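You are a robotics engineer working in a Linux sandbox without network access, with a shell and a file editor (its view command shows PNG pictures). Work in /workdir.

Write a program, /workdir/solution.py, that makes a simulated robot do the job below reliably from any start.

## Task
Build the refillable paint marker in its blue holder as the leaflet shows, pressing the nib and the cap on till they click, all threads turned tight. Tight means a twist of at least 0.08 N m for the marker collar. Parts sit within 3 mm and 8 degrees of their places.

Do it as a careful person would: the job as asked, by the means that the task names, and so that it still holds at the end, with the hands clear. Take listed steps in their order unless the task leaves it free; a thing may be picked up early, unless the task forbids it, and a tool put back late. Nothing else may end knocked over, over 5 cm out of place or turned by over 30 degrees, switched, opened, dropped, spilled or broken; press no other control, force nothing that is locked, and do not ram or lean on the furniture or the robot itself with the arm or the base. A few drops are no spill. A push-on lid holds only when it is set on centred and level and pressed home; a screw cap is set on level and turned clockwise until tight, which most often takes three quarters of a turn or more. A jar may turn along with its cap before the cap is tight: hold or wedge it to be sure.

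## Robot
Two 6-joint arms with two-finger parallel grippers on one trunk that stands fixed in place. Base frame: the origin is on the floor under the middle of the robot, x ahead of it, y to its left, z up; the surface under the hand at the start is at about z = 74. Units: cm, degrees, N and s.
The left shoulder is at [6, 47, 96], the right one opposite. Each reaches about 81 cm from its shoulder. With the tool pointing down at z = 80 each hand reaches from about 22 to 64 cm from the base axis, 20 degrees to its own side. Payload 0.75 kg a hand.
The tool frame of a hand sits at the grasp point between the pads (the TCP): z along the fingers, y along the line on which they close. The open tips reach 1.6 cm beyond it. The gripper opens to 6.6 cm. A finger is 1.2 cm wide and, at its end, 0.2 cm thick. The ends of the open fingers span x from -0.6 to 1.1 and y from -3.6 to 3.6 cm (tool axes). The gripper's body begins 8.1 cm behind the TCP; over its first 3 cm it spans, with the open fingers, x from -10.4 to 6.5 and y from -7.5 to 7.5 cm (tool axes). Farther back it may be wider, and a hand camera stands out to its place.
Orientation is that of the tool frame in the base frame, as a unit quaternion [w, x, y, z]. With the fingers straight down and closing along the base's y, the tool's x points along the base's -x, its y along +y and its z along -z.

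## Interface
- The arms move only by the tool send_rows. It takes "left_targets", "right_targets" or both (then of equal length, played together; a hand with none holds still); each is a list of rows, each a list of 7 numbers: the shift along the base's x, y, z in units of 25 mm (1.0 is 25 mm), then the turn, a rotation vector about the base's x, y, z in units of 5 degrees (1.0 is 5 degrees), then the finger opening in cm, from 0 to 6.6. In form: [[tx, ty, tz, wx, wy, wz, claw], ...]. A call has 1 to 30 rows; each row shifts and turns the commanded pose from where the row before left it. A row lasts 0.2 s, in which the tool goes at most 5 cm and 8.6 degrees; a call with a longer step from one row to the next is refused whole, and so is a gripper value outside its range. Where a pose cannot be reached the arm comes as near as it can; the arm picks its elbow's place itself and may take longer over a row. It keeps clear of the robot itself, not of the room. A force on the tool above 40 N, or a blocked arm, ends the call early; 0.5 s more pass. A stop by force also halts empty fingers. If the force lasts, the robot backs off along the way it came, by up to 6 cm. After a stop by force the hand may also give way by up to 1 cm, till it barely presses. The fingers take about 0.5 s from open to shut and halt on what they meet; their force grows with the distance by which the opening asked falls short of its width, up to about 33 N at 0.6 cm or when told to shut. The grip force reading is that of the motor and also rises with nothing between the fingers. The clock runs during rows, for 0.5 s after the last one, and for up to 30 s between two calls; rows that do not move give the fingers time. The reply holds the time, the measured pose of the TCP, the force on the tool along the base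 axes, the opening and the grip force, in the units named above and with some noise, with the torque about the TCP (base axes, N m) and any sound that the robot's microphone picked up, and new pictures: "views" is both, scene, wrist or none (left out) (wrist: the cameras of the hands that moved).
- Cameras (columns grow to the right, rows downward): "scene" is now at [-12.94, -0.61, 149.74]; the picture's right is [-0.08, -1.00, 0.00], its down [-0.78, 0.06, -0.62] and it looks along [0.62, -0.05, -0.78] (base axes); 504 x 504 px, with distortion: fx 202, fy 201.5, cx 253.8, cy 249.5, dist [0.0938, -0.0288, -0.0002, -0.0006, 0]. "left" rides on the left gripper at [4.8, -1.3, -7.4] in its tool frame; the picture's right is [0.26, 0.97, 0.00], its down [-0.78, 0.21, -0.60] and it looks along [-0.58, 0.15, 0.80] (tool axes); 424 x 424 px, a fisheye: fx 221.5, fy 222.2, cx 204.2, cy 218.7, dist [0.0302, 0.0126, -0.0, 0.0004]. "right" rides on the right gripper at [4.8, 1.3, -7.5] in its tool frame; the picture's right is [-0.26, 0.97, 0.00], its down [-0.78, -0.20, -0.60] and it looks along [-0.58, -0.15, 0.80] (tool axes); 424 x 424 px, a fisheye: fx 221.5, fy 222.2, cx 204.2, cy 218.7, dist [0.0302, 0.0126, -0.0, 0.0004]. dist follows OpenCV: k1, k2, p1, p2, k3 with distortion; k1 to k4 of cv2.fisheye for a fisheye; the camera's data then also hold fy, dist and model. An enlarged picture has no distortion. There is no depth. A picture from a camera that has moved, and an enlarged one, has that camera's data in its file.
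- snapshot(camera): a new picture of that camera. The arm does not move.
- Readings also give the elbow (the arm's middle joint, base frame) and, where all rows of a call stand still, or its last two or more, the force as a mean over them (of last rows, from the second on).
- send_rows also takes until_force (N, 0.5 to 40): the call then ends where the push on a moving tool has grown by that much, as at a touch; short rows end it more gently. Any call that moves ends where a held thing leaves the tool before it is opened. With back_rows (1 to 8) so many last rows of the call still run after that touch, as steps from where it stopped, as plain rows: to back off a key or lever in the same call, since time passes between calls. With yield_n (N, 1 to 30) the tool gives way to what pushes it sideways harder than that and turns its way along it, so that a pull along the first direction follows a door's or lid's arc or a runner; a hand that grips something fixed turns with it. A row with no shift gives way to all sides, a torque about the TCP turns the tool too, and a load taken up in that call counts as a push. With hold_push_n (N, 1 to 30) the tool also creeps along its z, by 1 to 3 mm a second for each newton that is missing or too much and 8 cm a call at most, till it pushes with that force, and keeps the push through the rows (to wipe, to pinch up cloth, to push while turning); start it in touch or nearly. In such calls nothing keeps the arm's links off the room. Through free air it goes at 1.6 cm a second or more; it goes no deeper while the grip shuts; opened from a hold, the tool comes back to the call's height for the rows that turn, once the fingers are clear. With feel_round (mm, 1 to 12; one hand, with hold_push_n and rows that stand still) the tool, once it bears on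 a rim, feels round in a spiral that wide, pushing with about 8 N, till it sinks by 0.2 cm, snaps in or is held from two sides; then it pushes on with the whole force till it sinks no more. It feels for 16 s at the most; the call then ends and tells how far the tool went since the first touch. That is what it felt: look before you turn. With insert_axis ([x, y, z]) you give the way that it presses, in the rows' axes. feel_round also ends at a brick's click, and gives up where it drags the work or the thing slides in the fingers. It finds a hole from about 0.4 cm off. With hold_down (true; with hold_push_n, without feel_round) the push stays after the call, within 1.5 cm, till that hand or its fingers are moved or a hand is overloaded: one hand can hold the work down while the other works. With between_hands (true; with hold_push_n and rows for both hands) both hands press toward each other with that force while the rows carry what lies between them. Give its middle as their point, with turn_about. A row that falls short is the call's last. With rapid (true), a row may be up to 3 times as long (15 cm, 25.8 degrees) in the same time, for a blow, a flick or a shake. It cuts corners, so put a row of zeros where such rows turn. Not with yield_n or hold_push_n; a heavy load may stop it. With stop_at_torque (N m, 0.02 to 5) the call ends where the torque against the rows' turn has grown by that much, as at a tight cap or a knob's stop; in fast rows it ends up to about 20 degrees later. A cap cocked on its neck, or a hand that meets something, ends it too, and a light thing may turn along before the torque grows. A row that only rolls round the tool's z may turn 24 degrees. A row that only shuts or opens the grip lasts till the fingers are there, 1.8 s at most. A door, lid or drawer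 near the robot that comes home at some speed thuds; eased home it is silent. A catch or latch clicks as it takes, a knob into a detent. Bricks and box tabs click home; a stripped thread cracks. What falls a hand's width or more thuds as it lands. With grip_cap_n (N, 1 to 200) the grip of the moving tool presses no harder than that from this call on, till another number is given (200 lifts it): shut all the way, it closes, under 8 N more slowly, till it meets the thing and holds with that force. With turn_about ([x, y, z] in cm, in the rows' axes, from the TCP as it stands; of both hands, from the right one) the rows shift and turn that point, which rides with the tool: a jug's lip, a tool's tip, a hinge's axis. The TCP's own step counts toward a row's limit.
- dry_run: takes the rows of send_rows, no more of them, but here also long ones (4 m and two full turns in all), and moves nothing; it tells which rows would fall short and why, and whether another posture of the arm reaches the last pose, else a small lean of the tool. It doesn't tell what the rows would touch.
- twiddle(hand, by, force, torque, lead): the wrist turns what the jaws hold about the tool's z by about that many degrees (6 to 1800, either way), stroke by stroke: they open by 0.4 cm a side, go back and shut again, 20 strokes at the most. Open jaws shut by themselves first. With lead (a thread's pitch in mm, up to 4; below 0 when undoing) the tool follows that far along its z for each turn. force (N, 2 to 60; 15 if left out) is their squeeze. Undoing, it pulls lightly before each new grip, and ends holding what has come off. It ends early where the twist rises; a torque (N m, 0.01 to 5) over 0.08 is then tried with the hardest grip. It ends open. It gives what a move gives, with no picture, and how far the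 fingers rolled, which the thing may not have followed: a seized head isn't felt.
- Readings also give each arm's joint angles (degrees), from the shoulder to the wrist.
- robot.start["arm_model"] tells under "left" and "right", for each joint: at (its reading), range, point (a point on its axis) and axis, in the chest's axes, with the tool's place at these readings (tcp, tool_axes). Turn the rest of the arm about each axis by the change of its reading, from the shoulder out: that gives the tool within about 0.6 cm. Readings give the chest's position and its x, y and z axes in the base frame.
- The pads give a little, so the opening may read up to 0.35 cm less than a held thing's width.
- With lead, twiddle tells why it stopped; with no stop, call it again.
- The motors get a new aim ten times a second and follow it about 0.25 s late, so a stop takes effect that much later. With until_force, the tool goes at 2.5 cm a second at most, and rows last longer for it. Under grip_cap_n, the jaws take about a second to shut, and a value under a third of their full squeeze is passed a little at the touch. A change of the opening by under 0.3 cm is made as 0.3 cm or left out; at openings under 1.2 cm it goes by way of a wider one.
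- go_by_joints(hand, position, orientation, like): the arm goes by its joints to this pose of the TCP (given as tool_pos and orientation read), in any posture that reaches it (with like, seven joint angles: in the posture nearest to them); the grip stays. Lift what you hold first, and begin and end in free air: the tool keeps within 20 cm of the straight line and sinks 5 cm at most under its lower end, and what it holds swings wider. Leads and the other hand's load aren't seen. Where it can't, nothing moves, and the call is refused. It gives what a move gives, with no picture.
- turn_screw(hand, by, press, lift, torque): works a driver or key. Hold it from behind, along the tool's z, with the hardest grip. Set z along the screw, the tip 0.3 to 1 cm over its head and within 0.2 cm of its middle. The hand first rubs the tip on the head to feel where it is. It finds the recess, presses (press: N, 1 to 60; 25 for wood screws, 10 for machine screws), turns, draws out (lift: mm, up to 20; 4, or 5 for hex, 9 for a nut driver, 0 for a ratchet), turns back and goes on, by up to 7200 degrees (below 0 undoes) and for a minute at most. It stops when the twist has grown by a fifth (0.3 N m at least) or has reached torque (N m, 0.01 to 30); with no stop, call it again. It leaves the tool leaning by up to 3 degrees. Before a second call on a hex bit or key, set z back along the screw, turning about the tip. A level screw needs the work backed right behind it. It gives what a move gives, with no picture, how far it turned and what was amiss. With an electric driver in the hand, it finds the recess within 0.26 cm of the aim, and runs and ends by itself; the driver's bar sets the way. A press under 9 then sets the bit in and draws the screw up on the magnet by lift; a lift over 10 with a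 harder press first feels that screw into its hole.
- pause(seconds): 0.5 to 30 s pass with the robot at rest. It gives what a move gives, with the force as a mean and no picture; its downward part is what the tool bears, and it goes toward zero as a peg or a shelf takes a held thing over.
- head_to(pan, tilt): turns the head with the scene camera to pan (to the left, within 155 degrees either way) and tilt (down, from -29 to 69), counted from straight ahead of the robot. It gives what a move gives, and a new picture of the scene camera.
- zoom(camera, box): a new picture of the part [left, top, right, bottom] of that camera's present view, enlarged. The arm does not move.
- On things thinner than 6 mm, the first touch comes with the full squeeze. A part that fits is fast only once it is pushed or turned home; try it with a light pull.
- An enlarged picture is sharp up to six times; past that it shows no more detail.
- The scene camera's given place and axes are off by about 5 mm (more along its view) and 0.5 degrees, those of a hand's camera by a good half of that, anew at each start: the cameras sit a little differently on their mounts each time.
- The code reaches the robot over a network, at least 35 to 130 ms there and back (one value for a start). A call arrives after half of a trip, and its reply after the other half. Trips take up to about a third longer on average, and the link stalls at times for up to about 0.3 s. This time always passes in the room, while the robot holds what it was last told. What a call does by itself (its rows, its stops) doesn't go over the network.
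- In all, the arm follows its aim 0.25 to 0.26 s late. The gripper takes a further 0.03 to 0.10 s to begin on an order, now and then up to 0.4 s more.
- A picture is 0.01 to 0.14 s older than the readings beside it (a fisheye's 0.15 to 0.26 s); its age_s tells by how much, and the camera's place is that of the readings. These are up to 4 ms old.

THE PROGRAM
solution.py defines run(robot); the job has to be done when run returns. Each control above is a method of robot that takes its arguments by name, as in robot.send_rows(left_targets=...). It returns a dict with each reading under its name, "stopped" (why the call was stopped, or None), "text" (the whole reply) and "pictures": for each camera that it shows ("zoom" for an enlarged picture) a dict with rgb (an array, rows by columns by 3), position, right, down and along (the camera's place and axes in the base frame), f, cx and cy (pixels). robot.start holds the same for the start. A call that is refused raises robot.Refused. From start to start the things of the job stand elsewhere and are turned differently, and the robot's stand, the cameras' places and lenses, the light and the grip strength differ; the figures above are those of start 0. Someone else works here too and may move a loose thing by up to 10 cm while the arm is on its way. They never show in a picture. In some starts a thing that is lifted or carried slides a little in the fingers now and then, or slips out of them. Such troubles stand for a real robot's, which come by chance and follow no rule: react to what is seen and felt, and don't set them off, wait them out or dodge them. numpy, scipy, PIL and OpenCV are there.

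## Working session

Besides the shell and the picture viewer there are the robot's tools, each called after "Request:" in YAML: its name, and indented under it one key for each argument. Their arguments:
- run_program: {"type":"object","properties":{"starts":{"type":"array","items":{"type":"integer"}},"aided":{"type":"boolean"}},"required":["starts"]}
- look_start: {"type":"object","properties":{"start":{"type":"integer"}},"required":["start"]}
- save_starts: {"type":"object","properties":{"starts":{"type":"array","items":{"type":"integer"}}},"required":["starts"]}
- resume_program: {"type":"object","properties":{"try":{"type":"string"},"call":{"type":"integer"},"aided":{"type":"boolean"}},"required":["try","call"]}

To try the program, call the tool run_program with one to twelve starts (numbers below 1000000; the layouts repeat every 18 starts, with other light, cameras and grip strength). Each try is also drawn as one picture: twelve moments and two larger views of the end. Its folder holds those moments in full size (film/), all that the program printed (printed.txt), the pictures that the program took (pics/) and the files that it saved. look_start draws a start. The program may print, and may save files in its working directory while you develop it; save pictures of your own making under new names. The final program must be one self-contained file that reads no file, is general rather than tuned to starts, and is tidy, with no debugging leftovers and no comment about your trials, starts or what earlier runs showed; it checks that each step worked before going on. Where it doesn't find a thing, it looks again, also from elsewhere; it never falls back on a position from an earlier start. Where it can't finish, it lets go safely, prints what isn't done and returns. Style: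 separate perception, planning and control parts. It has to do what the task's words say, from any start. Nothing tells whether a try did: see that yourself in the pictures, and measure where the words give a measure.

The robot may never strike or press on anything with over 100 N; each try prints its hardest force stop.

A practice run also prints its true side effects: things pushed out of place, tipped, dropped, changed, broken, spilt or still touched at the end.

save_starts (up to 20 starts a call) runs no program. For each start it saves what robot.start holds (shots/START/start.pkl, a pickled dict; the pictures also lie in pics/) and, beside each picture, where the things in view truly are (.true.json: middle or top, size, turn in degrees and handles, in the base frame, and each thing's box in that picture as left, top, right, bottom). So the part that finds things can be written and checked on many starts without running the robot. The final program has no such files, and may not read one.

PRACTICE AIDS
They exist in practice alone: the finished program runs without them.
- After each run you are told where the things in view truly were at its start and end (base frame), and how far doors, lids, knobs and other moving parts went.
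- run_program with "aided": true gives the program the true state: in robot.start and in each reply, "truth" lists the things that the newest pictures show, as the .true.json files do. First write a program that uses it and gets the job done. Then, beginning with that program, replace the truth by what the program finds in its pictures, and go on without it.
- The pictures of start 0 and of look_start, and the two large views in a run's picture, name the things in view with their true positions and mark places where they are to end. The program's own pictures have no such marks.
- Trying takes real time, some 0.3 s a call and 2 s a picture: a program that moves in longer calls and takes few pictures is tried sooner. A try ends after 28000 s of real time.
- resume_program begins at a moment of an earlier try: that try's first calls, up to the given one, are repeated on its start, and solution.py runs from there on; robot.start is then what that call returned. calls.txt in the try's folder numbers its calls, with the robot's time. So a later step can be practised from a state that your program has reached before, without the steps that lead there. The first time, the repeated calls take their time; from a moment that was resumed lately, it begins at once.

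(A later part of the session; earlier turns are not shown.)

```bash
cd /workdir && cat src/20_perception.py src/25_survey.py
```

```text
# ======================================================================
# Perception: fitting shapes to pictures
# ======================================================================

class View:
    """A picture with its camera."""

    def __init__(self, picture, pose=None):
        self.rgb = np.asarray(picture['rgb'])
        self.size = self.rgb.shape[0]
        self.focal = np.array([picture['f'], picture.get('fy', picture['f'])], float)
        self.centre = np.array([picture['cx'], picture['cy']], float) - 0.5
        self.model, self.dist = picture.get('model'), picture.get('dist')
        self.pose = self.given_pose(picture) if pose is None else pose
        smooth = cv2.GaussianBlur(self.rgb.astype(np.float32), (0, 0), 1.0)
        self.slopes = [cv2.Sobel(smooth, cv2.CV_32F, 1 - k, k, scale=0.125) for k in (0, 1)]

    @staticmethod
    def given_pose(picture):
        axes = np.array([picture['right'], picture['down'], picture['along']], float).T
        return pose_of(picture['position'], Rotation.from_matrix(axes).as_matrix())

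    @property
    def eye(self):
        return self.pose[:3, 3]

    def project(self, points):
        local = (np.asarray(points, float) - self.eye) @ self.pose[:3, :3]
        off = np.hypot(local[..., 0], local[..., 1]) + 1e-12
        t = np.arctan2(off, local[..., 2])
        if self.model == 'fisheye':
            t = t * np.polyval(np.r_[self.dist[3::-1], 1], t * t)
        else:
            t = np.tan(np.minimum(t, 1.5))
            if self.model:
                t = t * np.polyval(np.r_[self.dist[1::-1], 1], np.minimum(t * t, 2))
        return self.centre + self.focal * local[..., :2] * (t / off)[..., None]

    def rays(self, pixels):
        flat = (np.asarray(pixels, float) - self.centre) / self.focal
        t = off = np.linalg.norm(flat, axis=-1) + 1e-12
        for _ in range(8 if self.model else 0):
            t = off / np.polyval(np.r_[self.dist[3 if self.model == 'fisheye' else 1::-1], 1], t * t)
        t = t if self.model == 'fisheye' else np.arctan(t)
        return np.concatenate([flat * (np.sin(t) / off)[..., None], np.cos(t)[..., None]], axis=-1) @ self.pose[:3, :3].T

    def at_height(self, pixels, z):
        rays = self.rays(pixels)
        return self.eye + rays * (z - self.eye[2]) / np.minimum(rays[..., 2:], -1e-3)

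    def scale(self, point):
        """Pixels to the centimetre at a point."""
        return self.focal[0] / np.linalg.norm(point - self.eye)

    def within(self, pixels, margin=3):
        inside = ((pixels > margin) & (pixels < self.size - 1 - margin)).all(axis=-1)
        if self.model == 'fisheye':
            inside &= np.linalg.norm((pixels - self.centre) / self.focal, axis=-1) < 1.08
        return inside

    @staticmethod
    def sample(image, pixels):
        return cv2.remap(image, pixels.astype(np.float32), None, cv2.INTER_LINEAR, borderMode=cv2.BORDER_REPLICATE)

    def normals(self, points, directions):
        along = unit(self.project(points + 0.01 * directions) - self.project(points))
        return np.c_[along[:, 1], -along[:, 0]]

    def find_edges(self, pixels, normals, reach):
        """How far along each normal the likeliest edge lies, and its strength."""
        offsets = np.arange(-np.ceil(reach) - 1, np.ceil(reach) + 1.1, 0.5)
        at = pixels[:, None] + offsets[:, None] * normals[:, None]
        gx, gy = (self.sample(s, at) for s in self.slopes)
        nx, ny = normals[:, 0, None, None], normals[:, 1, None, None]
        across, along = np.linalg.norm(gx * nx + gy * ny, axis=2), np.linalg.norm(gy * nx - gx * ny, axis=2)
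        peak = (across[:, 2:-2] >= across[:, 1:-3]) & (across[:, 2:-2] > across[:, 3:-1])
        strength = np.where(peak, np.maximum(across - 1.5 * along, 0)[:, 2:-2], 0)
        best = np.argmax(strength / (strength + 6) * np.exp(-(offsets[2:-2] / reach) ** 2), axis=1)
        rows = np.arange(len(best))
        a, b, c = (across[rows, best + k] for k in (0, 2, 4))
        return offsets[best + 2] + np.clip((a - c) / (2 * (a - 2 * b + c) - 1e-6), -0.5, 0.5), strength[rows, best]

    def edge_map(self, angle, blur):
        """From 0 to 1, how clearly an edge with its normal at this angle lies near each pixel."""
        (gx, gy), (nx, ny) = self.slopes, heading(angle)[:2].astype(np.float32)
        strength = np.maximum(np.linalg.norm(gx * nx + gy * ny, axis=2) - 1.5 * np.linalg.norm(gy * nx - gx * ny, axis=2), 0)
        return cv2.GaussianBlur(cv2.dilate(strength / (strength + 3), np.ones((3, 3))), (0, 0), blur)


def unhidden(points, eye, body):
    keep = np.ones(len(points), bool)
    for solid, pose in body:
        back = inverse(pose)
        keep[keep] = ~solid.hides(apply(back, points[keep]), apply(back, eye))
    return keep


def visible_edges(body, view, hiders=(), gap=5.0):
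    """Points on the edges of a body that the view shows, about gap pixels apart, and the edges' normals there."""
    found = []
    for solid, pose in body:
        points, runs, _ = solid.edges(apply(inverse(pose), view.eye), gap / view.scale(pose[:3, 3]))
        found.append((apply(pose, points), runs @ pose[:3, :3].T))
    points, runs = (np.concatenate(x) for x in zip(*found))
    keep = view.within(view.project(points))
    keep[keep] = unhidden(points[keep], view.eye, list(body) + list(hiders))
    return points[keep], view.normals(points[keep], runs[keep])


@dataclass
class Fit:
    pose: np.ndarray
    match: float
    doubt: np.ndarray = field(default_factory=lambda: np.zeros(6))


def best_fit(fits):
    return max(fits, key=lambda fit: fit.match)


def freedom(shift, turn, axes=np.eye(3)):
    """How far a pose may be off along and about the given axes, as a matrix from unit errors to a twist."""
    return np.kron(np.eye(2), axes) * np.r_[np.ones(3) * shift, np.ones(3) * turn]


def fit_pose(body, pose, views, spread, about, hiders=(), reaches=(9, 6, 4, 3, 2, 2), start=None):
    """Moves a body, within the spread round the pose, till its edges lie on those in the views."""
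    errors = np.zeros(6) if start is None else np.linalg.lstsq(spread, twist_between(
        pose_of(about, pose[:3, :3]), start @ inverse(pose) @ pose_of(about, pose[:3, :3])), rcond=None)[0]
    for reach in reaches:
        twist = spread @ errors
        here, rows = carried(body, moved(pose, twist, about)), []
        for view in views:
            points, normals = visible_edges(here, view, hiders)
            if len(points):
                pixels = view.project(points)
                pull = np.stack([((view.project(points + 1e-3 * e) - pixels) * normals).sum(axis=1) * 1e3
                                 for e in np.eye(3)], axis=1)
                swing = np.radians(np.cross(points - about - twist[:3], pull))
                rows.append((np.c_[pull, swing] @ spread, *view.find_edges(pixels, normals, reach)))
        if sum(len(row[1]) for row in rows) < 12:
            return Fit(pose, 0.0)
        slopes, offsets, strengths = (np.concatenate(x) for x in zip(*rows))
        step = np.zeros(6)
        for width in (0.6, 0.6, 0.3, 0.3, 0.3):
            miss = offsets - slopes @ step
            weights = strengths / (strengths + 3) / (1 + (miss / (reach * width)) ** 2) ** 2 * min(1, 150 / len(miss))
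            information = slopes.T @ (slopes * weights[:, None]) + np.eye(6)
            step = np.linalg.solve(information, slopes.T @ (weights * offsets) - errors)
        errors = errors + step
    return Fit(moved(pose, spread @ errors, about), float(np.mean((np.abs(miss) < 1) & (strengths > 1.3))),
               np.sqrt(np.diag(spread @ np.linalg.inv(information) @ spread.T)))


def slide_to_edges(body, pose, view, about, reach, scales=(1.0,), hiders=()):
    """A rough pose: the body slid across the view, by up to reach cm, to where its edges suit best."""
    points, normals = visible_edges(carried(body, pose), view, hiders)
    pixels, middle = view.project(points), view.project(about)
    bins = np.round(azimuth(normals) / 22.5).astype(int) % 8
    span = int(np.clip(reach * view.scale(about) / 2, 1, 100))
    pad = span + 100
    maps = [np.pad(view.edge_map(22.5 * b, 1.5)[::2, ::2], pad) for b in range(8)]
    best = (-1.0, 1.0, np.zeros(2))
    for scale in scales:
        cells = np.clip(np.round((middle + (pixels - middle) * scale) / 2).astype(int), -99, view.size // 2 + 99) + pad
        score = np.zeros((2 * span + 1,) * 2, np.float32)
        for (x, y), b in zip(cells, bins):
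            score += maps[b][y - span:y + span + 1, x - span:x + span + 1]
        if score.max() > best[0]:
            best = (score.max(), scale, 2 * (np.array(np.unravel_index(score.argmax(), score.shape))[::-1] - span))
    found = view.eye + view.rays(middle + best[2]) * np.linalg.norm(about - view.eye) / best[1]
    return shifted(pose, found - about)


def swing_to_edges(body, pose, view, hiders=(), reach=8):
    """Rough poses, the best first: the body swung round the camera to where its edges suit."""
    points, normals = visible_edges(carried(body, pose), view, hiders, gap=10)
    bins = np.round(azimuth(normals) / 22.5).astype(int) % 8
    maps = np.array([view.edge_map(22.5 * b, 2.5) for b in range(8)])
    steps = np.arange(-reach, reach + 0.1)
    turns = np.stack(np.meshgrid(steps, steps, steps[::2]), axis=-1).reshape(-1, 3) @ view.pose[:3, :3].T
    rotations = Rotation.from_rotvec(np.radians(turns)).as_matrix()
    pixels = view.project(view.eye + (points - view.eye) @ rotations.transpose(0, 2, 1))
    cells = np.clip(np.round(pixels).astype(int), 0, view.size - 1)
    score = (maps[bins, cells[..., 1], cells[..., 0]] * view.within(pixels)).sum(axis=1)
    chosen = []
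    for k in np.argsort(-score)[:200]:
        if all(np.linalg.norm(turns[k] - turns[j]) > 2.5 for j in chosen):
            chosen.append(k)
    return [turned(pose, rotations[k], view.eye) for k in chosen[:5]]


def finger_hiders(tool, opening):
    return placed([finger(side, opening, back=-6.5, margin=0.04) for side in (-1, 1)], tool)


def fit_mount(shots, mount):
    """The camera's pose in the frame of the fingers, from pictures of them, each with its opening."""
    spread, errors = np.array([0.3, 0.3, 0.3, 0.25, 0.25, 0.25]), np.zeros(6)
    for reach in (16, 14, 12, 9, 7, 5, 4, 3, 2, 2):
        information, pull = np.diag(1 / spread ** 2), -errors / spread ** 2
        for picture, opening in shots:
            view = View(picture, moved(mount, errors, mount[:3, 3]))
            lines = [(c[i], c[j], np.linspace(0.05, last, count))
                     for c in (finger(side, opening).corners for side in (-1, 1))
                     for i, j, last, count in ((0, 2, 0.95, 8), (2, 3, 0.8, 2), (3, 7, 0.75, 25), (0, 4, 0.95, 25))]
            points = np.concatenate([a + np.outer(t, b - a) for a, b, t in lines])
            normals = view.normals(points, np.concatenate([np.tile(unit(b - a), (len(t), 1)) for a, b, t in lines]))
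            pixels = view.project(points)
            offsets, strengths = view.find_edges(pixels, normals, reach)
            slopes = np.stack([((pixels - view.project(apply(moved(np.eye(4), 1e-3 * e, view.eye), points)))
                                * normals).sum(axis=1) * 1e3 for e in np.eye(6)], axis=1)
            beside = pixels[:, None] + normals[:, None] * (offsets[:, None] + [-2.5, 2.5])[..., None]
            dark = view.sample(view.rgb, beside).max(axis=2).min(axis=1) < 70
            weights = strengths / (strengths + 10) / (1 + (offsets / reach / 0.7) ** 2) ** 2 * view.within(pixels) * dark
            information += slopes.T @ (slopes * weights[:, None])
            pull += slopes.T @ (weights * offsets)
        errors = errors + np.linalg.solve(information, pull)
    return moved(mount, errors, mount[:3, 3])


# ======================================================================
# Perception: finding the things on the table
# ======================================================================

def log_colours(rgb):
    return np.log(np.asarray(rgb, np.float32) + 6)


def rough_holder(view, table):
    """The holder's rough pose: a blue disc at its place on a wood-coloured board."""
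    colours = log_colours(cv2.GaussianBlur(view.rgb, (0, 0), 1.0))
    warmth = colours[..., 0] - colours[..., 2]
    places = grid_points((26, 64, 39), (-35, 35, 71), (table + BOARD_THICKNESS,) * 2 + (1,))

    def mean_warmth(points, yaw):
        return view.sample(warmth, view.project(places[:, None] + points @ rot_z(yaw).T)).mean(axis=1)

    circle = heading(np.arange(0, 360, 30.0))
    disc = mean_warmth(np.r_[circle * 2, circle * 4] + UP * 1.6, 0)
    rim = np.array([(x, y, 0) for x, y in grid_points((-12, 6.5, 5), (-21, 21, 2))]
                   + [(6.5, y, 0) for y in (-16, -11, 11, 16)])
    beyond = rim + np.where(np.abs(rim[:, 1:2]) > 20, [0, 3, 0] * np.sign(rim), [3.5, 0, 0])
    yaws = np.arange(-30, 31, 5.0)
    score = np.array([mean_warmth(circle * 8 * [0.9, 1, 0] - [1, 0, 0], yaw) - disc
                      + mean_warmth(rim, yaw) - mean_warmth(beyond, yaw) for yaw in yaws])
    turn, place = np.unravel_index(score.argmax(), score.shape)
    return pose_of(places[place], rot_z(yaws[turn]))


def fit_board(views, rough):
    """Fits holder and board. Gives their pose set level, and the change of the cameras' poses that goes with it."""
    body = placed(HOLDER + [BOARD]) + STANDS
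    spread, about = freedom(1.0, [0.6, 0.6, 3]), rough[:3, 3]
    fit = fit_pose(body, rough, views[:1], spread, about, reaches=(5, 4, 3, 2))
    fit = fit_pose(body, rough, views[1:], spread, about, reaches=(10, 7, 5, 3, 2, 2), start=fit.pose)
    level = pose_of(fit.pose[:3, 3], rot_z(azimuth(fit.pose[:3, 0])))
    return Fit(level, fit.match), level @ inverse(fit.pose)


def follow_holder(view, scene):
    """The holder's present pose: it is loose, so it may have been moved or turned."""
    body, spread = scene.marker(), freedom([0.5, 0.5, 0.001], [0.001, 0.001, 5])
    fit = fit_pose(body, scene.holder, [view], spread, scene.holder[:3, 3], scene.loose_bodies(), (6, 4, 3, 2, 2))
    if fit.match < 0.4:
        middle = slide_to_edges(body, scene.holder, view, scene.holder[:3, 3], 13.0)[:3, 3]
        place = view.at_height(view.project(middle), scene.holder[2, 3])
        fit = best_fit([fit] + [fit_pose(body, pose_of(place, rot_z(turn)), [view], spread, place, reaches=(6, 4, 3, 2, 2))
                                for turn in (0, 20, -20)])
    change = twist_between(scene.holder, fit.pose)
    log('holder', fit.match, change)  # dev
    return fit.pose if fit.match > 0.4 and (np.hypot(*change[:2]) > 0.15 or abs(change[5]) > 2) else scene.holder


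def find_leaflet(view, holder):
    """The leaflet's pose: a bright sheet that stands on the darker table behind the board."""
    table = holder[2, 3] - BOARD_THICKNESS
    light = log_colours(cv2.GaussianBlur(view.rgb, (0, 0), 0.7))[..., 2]
    places = apply(holder, grid_points((9, 38, 59), (-20, 20, 81), (-BOARD_THICKNESS,) * 2 + (1,)))
    half = LEAFLET_WIDTH / 2
    inside, outside = (np.r_[grid_points((0, 0, 1), (-half + 1, half - 1, 14), (d, d, 1)),
                             grid_points((0, 0, 1), (d - half, half - d, 2), (1, 13, 5))] for d in (0.5, -0.9))
    best = (0.15, None)
    for yaw in np.arange(-30, 31, 1.5):
        rotation = holder[:3, :3] @ rot_z(yaw) @ rot_y(LEAFLET_LEAN)
        within, without = (view.sample(light, view.project(places[:, None] + p @ rotation.T)) for p in (inside, outside))
        score = np.clip(within - without, -0.1, 0.5).mean(axis=1)
        if score.max() > best[0]:
            best = (score.max(), pose_of(np.r_[places[score.argmax(), :2], table], rotation))
    return best[1]


def outline_mask(view, body, grow=0):
    """The pixels that a body covers."""
    mask = np.zeros((view.size,) * 2, np.uint8)
    for solid, pose in body:
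        points = apply(pose, solid.hull)
        points = points[unit(points - view.eye) @ view.pose[:3, 2] > 0.1]
        if len(points) > 2:
            cv2.fillConvexPoly(mask, cv2.convexHull(np.clip(view.project(points), -4e3, 4e3).round().astype(np.int32)), 1)
    return cv2.dilate(mask, cv2.getStructuringElement(cv2.MORPH_ELLIPSE, (2 * grow + 1,) * 2)) > 0


# Brightness, red over green and blue over green, as logarithms and against the board's wood, with their spreads.
COLOURS = {'black': ((-1.4, -0.13, 0.28), (0.5, 0.2, 0.25)), 'pink': ((-0.35, 0.8, 0.7), (0.5, 0.25, 0.2)),
           'white': ((0.3, -0.15, 0.25), (0.4, 0.09, 0.11)), 'blue': ((-0.25, -0.62, 0.68), (0.45, 0.22, 0.2)),
           'yellow': ((-0.1, 0.0, -0.65), (0.5, 0.12, 0.25)), 'grey': ((-0.35, -0.15, 0.28), (0.45, 0.07, 0.09)),
           'felt': ((0.05, -0.12, 0.21), (0.45, 0.07, 0.09)), 'steel': ((-0.1, -0.09, 0.16), (0.5, 0.1, 0.12)),
           'navy': ((-0.45, -0.38, 0.49), (0.45, 0.09, 0.1)), 'dark pink': ((-1.4, 1.1, 0.85), (0.45, 0.4, 0.3)),
           'dark grey': ((-1.25, -0.18, 0.32), (0.45, 0.1, 0.12)), 'dark yellow': ((-1.1, 0.07, -0.85), (0.6, 0.15, 0.4))}


def wood_colour(view, board):
    pixels = view.project(apply(board, grid_points((-14, 6, 11), (-21, 21, 22), (0, 0, 1))))
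    colours = log_colours(view.sample(view.rgb, pixels[view.within(pixels)][None])[0])
    warmth = colours[:, 0] - colours[:, 2]
    return np.median(colours[warmth >= np.median(warmth)], axis=0)


def likeness(colours, wood, name):
    """From 0 to 1, how well the picture's colours suit the named one."""
    red, green, blue = np.moveaxis(log_colours(colours) - wood, -1, 0)
    mean, spread = np.array(COLOURS[name], np.float32)
    return np.exp(-0.5 * (((np.stack([(red + green + blue) / 3, red - green, blue - green], axis=-1) - mean)
                           / spread) ** 2).sum(axis=-1))


def visible_skin(body, view, hiders=(), gap=4.0):
    """The pixels at which a body's faces show, and the names of their colours."""
    found = []
    for solid, pose in body:
        points, names = solid.skin(apply(inverse(pose), view.eye), gap / view.scale(pose[:3, 3]))
        found.append((apply(pose, points), names))
    points, names = (np.concatenate(x) for x in zip(*found))
    keep = view.within(view.project(points)) & unhidden(points, view.eye, list(body) + list(hiders))
    return view.project(points[keep]), names[keep]


def colour_match(body, view, wood, hiders=()):
    """From 0 to 1, how well the view shows a body's colours; each colour counts by the root of its area."""
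    pixels, names = visible_skin(body, view, hiders)
    if not len(pixels):
        return 0.0
    colours = view.sample(view.rgb, pixels[None])[0]
    kinds, counts = np.unique(names, return_counts=True)
    return float(np.average([likeness(colours[names == name], wood, name).mean() for name in kinds], weights=counts ** 0.5))


def glint(view, wood, pose):
    """From 0 to 1, how brightly the ball shines. It mirrors what is round it, so from afar it has no outline."""
    spots = view.project(BALL.middle(pose) + grid_points((-0.4, 0.4, 9), (-0.4, 0.4, 9), (0, 0, 1)))
    return float(np.clip((log_colours(view.sample(view.rgb, spots[None])) - wood).min(axis=2).max() / 0.25, 0, 1))


def stances(part):
    """The ways in which a part can rest: upright, upside down and on its side."""
    count = 2 * max(int(3 * part.height), 6)
    return [np.eye(3)] if part is BALL else [np.eye(3), rot_y(180)] + [lying(360 * k / count) for k in range(count)]


def variants(part, pose):
    """Poses that look much like this one: the barrel's flats may face other ways."""
    return [pose @ pose_of(rotation=rot_z(a)) for a in ((0, 20, 40) if part is BARREL and abs(pose[2, 2]) > 0.7 else (0,))]


def right_way_up(part, pose):
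    """The ring is the same upside down, and the ball every way."""
    if part is BALL:
        return pose_of(part.middle(pose) - UP * part.radius)
    return turned(pose, from_rotvec(pose[:3, 0] * 180), part.middle(pose)) if part is RING and pose[2, 2] < 0 else pose


def rest_on_ray(scene, part, rotation, view, pixel):
    """The pose in which the part, turned like this, rests with its middle seen at this pixel."""
    above = part.middle(part.resting(rotation, np.zeros(3)))[2]
    levels = scene.table + np.array([0, BOARD_THICKNESS, BOARD_THICKNESS + PEDESTAL_SEAT, BOARD_THICKNESS + HOLDER[0].high])
    places = np.array([view.at_height(pixel, level + above) - UP * above for level in levels])
    return part.resting(rotation, places[np.argmin(np.abs(scene.floor(places) - levels) - 1e-3 * levels)])


class Search:
    """Looks for parts in one view, first by spots of their colours and then by their shapes in every stance."""

    def __init__(self, view, wood, scene, hiders=()):
        self.view, self.wood, self.scene = view, wood, scene
        self.smooth = cv2.GaussianBlur(view.rgb, (0, 0), 0.8)
        self.likes = {}
        self.edges = np.array([view.edge_map(22.5 * b, 1.2) for b in range(8)])
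        pixels = grid_points(*[(0, view.size - 1, view.size)] * 2).reshape(view.size, view.size, 2)
        x, y, _ = np.moveaxis(apply(inverse(scene.board), view.at_height(pixels, scene.table + 1.5)), -1, 0)
        leaflet = placed([] if scene.leaflet is None else [LEAFLET], scene.leaflet)
        free = (x > -30) & (x < 25) & (np.abs(y) < 45) & view.within(pixels) \
            & ~outline_mask(view, list(hiders) + leaflet + carried(scene.marker()[1:], scene.holder), 2)
        board = outline_mask(view, placed([BOARD], scene.board)).astype(np.uint8)
        rim = cv2.morphologyEx(board, cv2.MORPH_GRADIENT, np.ones((7, 7))) > 0
        self.busy = cv2.dilate(self.edges.max(axis=0) ** 2 * ~rim * free, np.ones((5, 5)))

    def colour_maps(self, part):
        """For each of the part's colours, where it shows outside the other parts."""
        free = ~outline_mask(self.view, self.scene.loose_bodies(part), 1)
        names = {name for solid in part.solids for name in solid.colours}
        self.likes.update({name: likeness(self.smooth, self.wood, name) for name in names - set(self.likes)})
        return {name: self.likes[name] * free for name in names}

    def spots(self, part):
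        """Pixels round which the part's colours are thickest, each with its weight."""
        evidence = np.max(list(self.colour_maps(part).values()), axis=0) * self.busy
        below = self.view.at_height(self.view.centre, self.scene.table)
        radius = (part.radius * part.height) ** 0.5 * self.view.focal[0] / min(np.linalg.norm(below - self.view.eye),
                                                                               1.5 * (self.view.eye - below)[2])
        evidence = cv2.GaussianBlur(evidence.astype(np.float32), (0, 0), min(0.6 * radius, 30), borderType=cv2.BORDER_CONSTANT)
        peaks = np.argwhere((evidence == cv2.dilate(evidence, np.ones((9, 9)))) & (evidence > 0.02))
        return [(evidence[y, x], np.array([x, y], float)) for y, x in peaks]

    def slide(self, part, rotation, pixel, likes):
        """The best place near a pixel for the part in one stance, with a rough score."""
        view, pose = self.view, rest_on_ray(self.scene, part, rotation, self.view, pixel)
        body, gap = placed(part.solids, pose), max(0.09 * part.height * view.scale(pose[:3, 3]), 3)
        points, normals = visible_edges(body, view, gap=0.7 * gap)
        skin, names = visible_skin(body, view, gap=gap)
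        if len(points) < 8 or len(skin) < 3:
            return 0.0, pose
        reach = min(0.3 * part.height + 0.4, 2.5) * view.scale(pose[:3, 3])
        shifts = grid_points(*[(-reach, reach, int(min(1.3 * reach, 50)) + 1)] * 2)

        def mean_of(maps, layers, pixels):
            x, y = np.clip((pixels + shifts[:, None]).round().astype(int), 0, view.size - 1).transpose(2, 0, 1)
            return maps[layers, y, x].mean(axis=1)

        score = mean_of(self.edges, np.round(azimuth(normals) / 22.5).astype(int) % 8, view.project(points)) \
            * (0.2 + mean_of(likes[1], [likes[0].index(name) for name in names], skin))
        return score.max(), rest_on_ray(self.scene, part, rotation, view, pixel + shifts[score.argmax()])

    def examine(self, part, pixel):
        """The likeliest pose of a part near a pixel."""
        maps = self.colour_maps(part)
        likes = list(maps), np.array(list(maps.values()))
        rough = [self.slide(part, rotation, pixel, likes) for rotation in stances(part)]
        best = sorted(rough[1:], key=lambda r: -r[0])[:4] + rough[:1]
        return best_fit(self.confirm(part, start) for _, pose in best for start in variants(part, pose))

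    def confirm(self, part, pose):
        """Fits a part near a pose. The match tells of its edges, its colours, how much of it shows and how it stands."""
        hiders = self.scene.surroundings(part)
        fit = Fit(pose, glint(self.view, self.wood, pose)) if part is BALL else fit_pose(
            placed(part.solids), pose, [self.view], freedom([0.3, 0.3, 0.05], [2, 2, 8]), part.middle(pose), hiders,
            reaches=(5, 4, 3, 2, 2))
        hull = apply(fit.pose, part.hull)
        shown = np.mean(self.view.within(self.view.project(hull)) & unhidden(hull + UP * 0.1, self.view.eye, hiders))
        fit.match *= colour_match(placed(part.solids, fit.pose), self.view, self.wood, hiders) * min(1.15 * shown, 1) \
            * (1 if fit.pose[2, 2] > 0.7 else 0.8)
        return fit


def find_part(part, searches, expected=None):
    """A part's pose, or None. It is first looked for where it is expected."""
    best = Fit(None, 0.18)
    for search in searches if expected is not None else ():
        if search.view.within(search.view.project(part.middle(expected))):
            best = best_fit([best, search.confirm(part, expected)])
    spots = sorted(((weight, search, pixel) for search in searches for weight, pixel in search.spots(part)),
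                   key=lambda spot: -spot[0]) if best.match < 0.33 else []
    for _, search, pixel in spots[:7]:
        best = best_fit([best, search.examine(part, pixel)])
        if best.match > 0.4:
            break
    return best
```

```bash
cd /workdir && cat src/27_closeup.py src/30_planning.py
```

```text
# ======================================================================
# Perception: close looks with a hand's camera
# ======================================================================

def locate_hand(view, tool, scene, hiders, lost):
    """Where the tool truly is, from the board and the marker in its camera's picture."""
    body, spread = scene.fixtures(), freedom(2, 5) if lost else freedom(0.5, 1)
    starts = swing_to_edges(body, np.eye(4), view, hiders) if lost else [None]
    fit = best_fit(fit_pose(body, np.eye(4), [view], spread, tool[:3, 3], hiders, (10, 8, 6, 4, 3, 2, 2), start)
                   for start in starts)
    return Fit(inverse(fit.pose) @ tool, fit.match, fit.doubt)


def sight_loose(view, wood, scene, part, hiders):
    """The exact pose of a loose part that is near where the scene has it. One that lies may point either way."""
    body, pose = placed(part.solids), scene.loose[part]
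    middle, hiders = part.middle(pose), hiders + scene.loose_bodies(part) + scene.fixtures()[1:-1]
    poses = variants(part, pose) + ([turned(pose, rot_z(180), middle)] if abs(pose[2, 2]) < 0.7 else [])
    fits = []
    for start in poses:
        start = slide_to_edges(body, start, view, middle, 1.0, (0.88, 0.92, 0.96, 1, 1.04, 1.08, 1.12), hiders)
        fit = fit_pose(body, start, [view], freedom(0.4, [3, 3, 10]), part.middle(start), hiders, (14, 9, 6, 4, 3, 2, 2))
        fits.append((fit.match * (0.5 + colour_match(carried(body, fit.pose), view, wood, hiders)), fit))
    log('  ways', [(round(w, 2), round(f.match, 2)) for w, f in fits])  # dev
    return max(fits, key=lambda pair: pair[0])[1]


def centred(part, hold):
    """A hold as it is once the shutting fingers have pushed the part to the middle between them."""
    return shifted(hold, [0, -apply(hold, UP * part.grips[0][0])[1], 0])


def sight_held(view, tool, part, hold, hiders):
    """The pose of a part between the fingers, which may have slid or swung there."""
    body, pose = placed(part.solids), tool @ hold
    grip, across = apply(pose, UP * part.grips[0][0]), tool[:3, 1]
    front = unit(np.cross(across, pose[:3, 2]))
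    spread = freedom([0.25, 0.06, 0.25], [1.5, 6, 3], np.c_[front, across, np.cross(front, across)])
    best = fit_pose(body, pose, [view], spread, grip, hiders)
    for good, reach, swings in ((0.72, 0.5, (0, -6, 6)), (0.45, 1.5, (0, -12, 12, -24, 24))):
        if best.match < good:
            starts = (slide_to_edges(body, turned(pose, from_rotvec(across * swing), grip), view, grip, reach,
                                     (0.94, 0.97, 1, 1.03, 1.06), hiders) for swing in swings)
            best = best_fit([best] + [fit_pose(body, pose, [view], spread, grip, hiders, start=start) for start in starts])
    return best


def sight_marker(view, scene, hiders, but=None):
    """The exact pose of the holder with what is built in it, true above all at its top."""
    body, top = scene.marker(but), apply(scene.holder, UP * scene.top)
    best = fit_pose(body, scene.holder, [view], freedom(0.15, [0.4, 0.4, 2]), top, hiders)
    if best.match < 0.55:
        start = slide_to_edges(body, scene.holder, view, top, 1.5, (0.98, 1, 1.02), hiders)
        best = best_fit([best] + [fit_pose(body, start @ pose_of(rotation=rot_z(turn)), [view], freedom(0.15, [1, 1, 5]),
                                           apply(start, UP * scene.top), hiders) for turn in (0, -15, 15)])
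    return best


def sight_fitted(view, scene, marker, part, hiders):
    """The pose of a part that sits on the marker's axis, somewhere between its seat and its mouth."""
    body, hiders = placed(part.solids), hiders + carried(scene.marker(part), marker)
    fits = [fit_pose(body, raised(marker, height), [view], freedom([0.04, 0.04, 0.3], [1.5, 1.5, 2]),
                     apply(marker, UP * (height + part.height / 2)), hiders)
            for height in np.arange(part.seat, part.mouths[0], 0.25)]
    return best_fit(fits)


# ======================================================================
# Planning
# ======================================================================

class HeightMap:
    """The height of everything on the table but one part: exact, and widened by a close and by a wide margin."""
    CELL, CORNER, SIZE = 0.2, np.array([0.0, -80.0]), (500, 800)

    def __init__(self, scene, but=None):
        x, y = np.meshgrid(*(c + self.CELL * np.arange(n) for c, n in zip(self.CORNER, self.SIZE)), indexing='ij')
        points = np.stack([x, y, np.full(x.shape, scene.table)], axis=-1)
        heights = np.where(x < PLATE_EDGE, PLATE_TOP, scene.floor(points)).astype(np.float32)
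        if scene.leaflet is not None:
            back, along = (points - scene.leaflet[:3, 3]) @ heading(azimuth(scene.leaflet[:3, 2])), \
                apply(inverse(scene.leaflet), points)[..., 1]
            rise = np.clip((back + 0.5) / np.tan(np.radians(LEAFLET_LEAN)), 0, LEAFLET_LENGTH * scene.leaflet[2, 2])
            heights = np.maximum(heights, scene.table + rise * (np.abs(along) < LEAFLET_WIDTH / 2 + 0.5), dtype=np.float32)
        for solid, pose in carried(STANDS, scene.board) + carried(scene.marker(but), scene.holder) + scene.loose_bodies(but):
            skin = apply(pose, solid.shell)
            np.maximum.at(heights, self.cells(skin), skin[:, 2])
        self.exact, self.close, self.wide = (cv2.dilate(heights, cv2.getStructuringElement(cv2.MORPH_ELLIPSE, (size, size)))
                                             for size in (1, 3, 13))

    def cells(self, points):
        cells = np.clip(np.round((points[..., :2] - self.CORNER) / self.CELL).astype(int), 0, np.array(self.SIZE) - 1)
        return cells[..., 0], cells[..., 1]

    def clearance(self, tools, points, layer):
        """For each tool pose, the least height of the points above one layer of the map."""
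        at = points @ np.swapaxes(tools[..., :3, :3], -1, -2) + tools[..., None, :3, 3]
        return (at[..., 2] - layer[self.cells(at)]).min(axis=-1)

    def headroom(self, tools, opening, load=np.zeros((0, 3))):
        """How far the hand, with the points of its load, is above all that comes within the wide margin."""
        return np.minimum(self.clearance(tools, np.r_[finger_points(opening), load], self.wide),
                          self.clearance(tools, PALM_POINTS, self.wide) - 0.5)


@cache
def finger_points(opening):
    """Points on the skin of both fingers."""
    corners = finger(1, opening).corners
    found = [grid_points((-2.1, 2.8, 5), (opening / 2 + 0.4, opening / 2 + 3.0, 3), (-7.0, -4.5, 3))]
    for t in (0, 0.08, 0.18, 0.3, 0.45, 0.62, 0.8, 1):
        a, b, c, d = corners[:4] + t * (corners[4:] - corners[:4])
        found += [np.linspace(p, q, 2 + int(np.linalg.norm(p - q) / (0.5 + t)), endpoint=False)
                  for p, q in ((a, b), (b, d), (d, c), (c, a))]
    return np.concatenate(found + [points * [1, -1, 1] for points in found])


# The gripper's rail, the bracket on one side of it, the camera on the other, and the wrist.
PALM_POINTS = np.r_[grid_points((-3.0, 3.0, 4), (-7.5, 7.5, 8), (-11.1, -8.1, 2)),
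                    grid_points((-10.5, -4.5, 4), (-2.6, 2.6, 3), (-13.0, -8.3, 3)),
                    grid_points((4.5, 6.5, 2), (-2.5, 2.5, 3), (-9.0, -6.6, 2)),
                    grid_points((-3.3, 3.3, 3), (-3.3, 3.3, 3), (-16.0, -13.5, 2)),
                    grid_points((-5.0, 5.0, 4), (-5.0, 5.0, 4), (-25.0, -19.0, 2))]
LEANS, SPINS = np.arange(-130, 131, 10.0), np.arange(0, 360, 10.0)
WIDE_OPEN = 6.6


def opening_for(part):
    return part.width + 1.1


def strain(q):
    """A cost for postures near the limits of the joints or a straight elbow or wrist; infinite beyond them."""
    shoulder, elbow, roll, pitch, twist = np.moveaxis(q[..., 1:], -1, 0)
    allowed = (shoulder < 66) & (elbow > 27) & (elbow < 165) & (pitch > 14) & (pitch < 118) \
        & (np.abs(roll) < 160) & (np.abs(twist) < 165)
    cost = (np.maximum(55 - elbow, 0) / 18) ** 2 + (np.maximum(35 - pitch, 0) / 15) ** 2 \
        + (roll / 130) ** 2 + (twist / 130) ** 2
    return np.where(allowed, cost, np.inf)


def grasp_pose(grip, lean, spin):
    """The tool in the frame of the part. It leans from the part's axis by lean, toward the direction spin."""
    rotation = rot_z(spin) @ rot_y(180 - lean)
    return pose_of(UP * grip[0] - rotation @ np.array([PAD_X, 0, FINGERTIP - grip[1]]), rotation)


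def grasps_of(part):
    """The tool's poses in the frame of a part, by hold and by spin; and the lean of each hold."""
    holds = [(grip, lean) for grip in part.grips for lean in LEANS]
    return np.array([grasp_pose(grip, lean, SPINS) for grip, lean in holds]), np.array([lean for _, lean in holds])


def grasp_frame(pose):
    """The pose turned about its axis so that, if it lies, its x points down."""
    axis = pose[:3, 2]
    return pose_of(pose[:3, 3], rot_z(azimuth(axis) if abs(axis[2]) < 0.95 else 0) @ rot_y(
        angle_between(axis, UP) if abs(axis[2]) < 0.95 else 90 - 90 * np.sign(axis[2])))


def hand_cost(links, heights, tools, opening, lift):
    """What it costs to have the tool at these poses and to raise it from there; infinite where it can't be."""
    able = (np.abs(tools[..., 2, 1]) < 0.4) & (tools[..., 2, 2] < -0.2)
    cost = np.full(able.shape, np.inf)
    cost[able] = np.maximum(*(strain(links.joints(shifted(tools[able], UP * up))) for up in (0, lift))) \
        + (tools[able, 2, 1] / 0.15) ** 2
    able = np.isfinite(cost)
    tools = tools[able]
    for fine, wider, finger_layer, palm_layer, above in ((np.inf, 0, heights.exact, heights.close, 0.3),
                                                         (6.0, 0, heights.close, heights.wide, 0.5),
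                                                         (1.0, 0.8, heights.close, heights.wide, 2.5)):
        cost[able] += np.where((heights.clearance(tools, finger_points(opening + wider), finger_layer) < 0.05)
                               | (heights.clearance(tools, PALM_POINTS, palm_layer) < above), fine, 0)
    return cost


def lean_cost(lean):
    """A slight lean shows the camera best how a part meets the marker."""
    return np.where((lean > -1) & (lean < 71), np.maximum(np.abs(lean - 21) - 5, 0) ** 2 / 400, np.inf)


def release_height(part):
    return part.rest + (0.35 if part is VALVE else 0.2)


def seating_cost(links, heights, scene, part, tools):
    """The cost of tool poses, given in the frame of the part, for setting that part into the marker."""
    low = release_height(part)
    return hand_cost(links, heights, raised(scene.holder, low) @ tools, part.width + 0.8, scene.top + 2.5 - low)


def staging_poses(scene, heights, part):
    """Poses in which a part can be put down on the board with room round it, and the risk of each."""
    places = apply(scene.board, grid_points((-14, 4, 10), (-18, 18, 19), (0, 0, 1)))
    radii = np.array([1.5, 2.5, 3.5, 4.5, 5.5, 7.0])
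    round_them = places[:, None, None] + radii[:, None, None] * heading(np.arange(0, 360, 20.0))
    free = np.cumprod((heights.wide[heights.cells(round_them)] < places[0, 2] + 0.3).all(axis=2), axis=1).sum(axis=1)
    free *= heights.wide[heights.cells(places)] < places[0, 2] + 0.3
    chosen = []
    for k in np.argsort(-free + 0.02 * np.linalg.norm(places - scene.holder[:3, 3], axis=1)):
        if free[k] and len(chosen) < 8 and all(flat_distance(places[k], places[j]) > 5.9 for j in chosen):
            chosen.append(k)
    found = []
    for k in chosen:
        found.append((part.resting(np.eye(3), places[k]), 0.0 if part.stands_well else 5.0))
        for direction in np.arange(0, 360, 30.0) if part is not BALL else ():
            span = places[k] + np.outer(np.linspace(-0.5, 0.5, 9) * part.height, heading(direction))
            if scene.on_board(span).all() and heights.wide[heights.cells(span)].max() < places[0, 2] + 0.3:
                found.append((part.resting(lying(direction), places[k]), 0.5))
    return np.array([pose for pose, _ in found]), np.array([risk for _, risk in found])


@dataclass
class Leg:
    """One arm takes a part with the tool at this pose and brings it to the goal or, without one, to the marker."""
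    side: str
    tool: np.ndarray
    goal: np.ndarray
    cost: float


def plan_leg(scene, linkages, part, surcharge):
    """The first leg of the cheapest way of a loose part to the marker, or None.

    On that way it may be put down twice, to be taken in another hold or by the other hand."""
    regrasp = 3.0
    heights, (grasps, leans), sides = HeightMap(scene, part), grasps_of(part), list(linkages)

    def costs(pose):
        return np.array([hand_cost(links, heights, grasp_frame(pose) @ grasps, opening_for(part), 5.0)
                         for links in linkages.values()]) + (0.15 * (np.arange(len(leans)) >= len(LEANS)) + (leans < 0))[:, None]

    fees = np.array([surcharge[side] for side in sides])[:, None]
    taking = costs(scene.loose[part])
    seating = np.array([seating_cost(links, heights, scene, part, grasps) for links in linkages.values()])
    seating = seating.reshape(len(sides), -1, 6, 6).min(axis=2).max(axis=2) if part is BARREL else seating.min(axis=2)
    seating = seating + lean_cost(leans) + fees
    start, goals = taking.min(axis=2), [None]
    total = (start + seating)[None]
    if total.min() > regrasp + 2:
        stages, risks = staging_poses(scene, heights, part)
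        table = np.array([costs(pose).min(axis=2) for pose in stages]).reshape(-1, *start.shape)
        to_go = (table + seating).min(axis=(1, 2)) + regrasp + risks
        onward = (table[:, None] + table + fees).min(axis=(2, 3)) + to_go
        to_go = np.minimum(to_go, onward.min(axis=1, initial=np.inf) + regrasp + risks)
        total, goals = np.r_[total, start + table + fees + to_go[:, None, None]], goals + list(stages)
    goal, side, hold = np.unravel_index(total.argmin(), total.shape)
    if np.isfinite(total.min()):
        tool = grasp_frame(scene.loose[part]) @ grasps[hold, taking[side, hold].argmin()]
        return Leg(sides[side], tool, goals[goal], total.min())
    return None


def plan_seating(scene, links, part, hold):
    """The turn about the marker's axis at which a held part is best set in, or None."""
    turns = np.arange(0, 360, 60.0 if part is BARREL else 10.0)
    cost = seating_cost(links, HeightMap(scene, part), scene, part, pose_of(rotation=rot_z(turns)) @ inverse(hold))
    return turns[cost.argmin()] if np.isfinite(cost.min()) else None


def plan_setting_down(scene, links, part, hold, goal=None):
    """The pose in which a held part is best put down, at the goal if that can be; or None."""
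    heights = HeightMap(scene, part)
    for poses, risks in ([([goal], [0.0])] if goal is not None else []) + [staging_poses(scene, heights, part)]:
        places = [np.r_[part.middle(pose)[:2], scene.board[2, 3]] for pose in poses]
        options = np.array([[part.resting(pose[:3, :3] @ rot_z(turn), place) for turn in SPINS]
                            for pose, place in zip(poses, places)]).reshape(-1, 4, 4)
        cost = hand_cost(links, heights, options @ inverse(hold), opening_for(part), 5.0) + np.repeat(risks, len(SPINS))
        if np.isfinite(cost).any():
            return options[cost.argmin()]
    return None


def plan_clasp(scene, linkages, part, surcharge, sweeps=(0,)):
    """How a part on the marker is best held, to be turned through one of the sweeps (in steps of spin).

    Gives the arm, the tool's pose in the frame of the part at the start of the sweep, and its angle."""
    heights, (grasps, leans) = HeightMap(scene, part), grasps_of(part)
    tools = pose_of(scene.holder[:3, 3] + UP * part.seat) @ grasps
    best = (np.inf, None)
    for side, links in linkages.items():
        cost = hand_cost(links, heights, tools, opening_for(part), 7.0) + surcharge[side] \
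            + (lean_cost(leans) + (leans / 20) ** 2 / 2 + 0.3 * (np.arange(len(leans)) >= len(LEANS)))[:, None]
        twist = links.joints(tools)[..., 5]
        for sweep in sweeps:
            unbroken = np.abs(np.roll(twist, sweep, axis=1) - twist) < 10 * sweep + 90
            worst = np.max([np.roll(cost, k, axis=1) for k in range(sweep + 1)], axis=0) + 30 / (sweep + 1)
            worst[~unbroken] = np.inf
            if worst.min() < best[0]:
                best = (worst.min(), (side, grasps[np.unravel_index(worst.argmin(), worst.shape)], 10.0 * sweep))
    return best[1]


def plan_view(links, heights, mount, target, swing=0.0):
    """A pose of the tool, swung from the arm's own direction, from which its camera sees round a point; or None."""
    outward = azimuth(target - links.shoulder)
    yaw, tilt, distance = grid_points((-60, 60, 9), (0, 40, 5), (21, 36, 4)).T
    rotations = rot_z(outward + yaw) @ rot_y(180 - tilt)
    tools = pose_of(target - rotations @ unit([-0.35, 0, 1]) * distance[:, None] - rotations @ mount[:3, 3], rotations)
    cost = strain(links.joints(tools)) + distance / 6 + np.abs(tilt - 12) / 25 + np.abs(yaw - swing) / 12
    cost[(heights.headroom(tools, WIDE_OPEN) < 3) | (tools[:, 2, 3] < target[2] + 12)] = np.inf
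    return (tools[cost.argmin()], cost.min()) if np.isfinite(cost.min()) else (None, np.inf)


def plan_bore_view(links, heights, mount, eye):
    """A pose of the tool that has its camera at the eye, with what lies straight below in the picture; or None."""
    yaw, tilt, spin = grid_points((-40, 40, 5), (0, 40, 9), (-150, 150, 11)).T
    rotations = rot_z(azimuth(eye - links.shoulder) + yaw) @ rot_y(180 - tilt) @ rot_z(spin)
    tools = pose_of(eye - rotations @ mount[:3, 3], rotations)
    down = -rotations[:, 2]
    cost = strain(links.joints(tools)) + (spin / 150) ** 2
    cost[(down @ mount[:3, 2] < 0.7) | (down[:, 0] < -0.3) | (heights.headroom(tools, WIDE_OPEN) < 1.5)] = np.inf
    return tools[cost.argmin()] if np.isfinite(cost.min()) else None


def transit(links, heights, start, end, opening, load):
    """Joint goals from one posture to another, with the arm raised and drawn in as far as the things ask."""
    t = np.linspace(0, 1, 41)[:, None]
    hump = np.minimum(np.minimum(t, 1 - t) * 5, 1)
    best = (-np.inf, None)
    for rise, fold in ((0, 0), (3, 0), (6, 0), (10, 0), (12, 10), (15, 0), (20, 18), (22, 5), (30, 25), (40, 35)):
        way = start + (end - start) * np.clip(t * 1.4 - 0.2, 0, 1) + hump * np.array([0, -rise, fold, 0, 0, 0])
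        room = heights.headroom(links.pose(way), opening, load)
        needed = np.minimum(2.0, np.where(t[:, 0] < 0.5, room[0], room[-1]) - 0.3 + 3 * hump[:, 0])
        if (room - needed).min() > best[0]:
            best = ((room - needed).min(), way[[6, 8, 32, 34, 40]] if rise else way[-1:])
        if best[0] >= 0:
            break
    return best[1]
```

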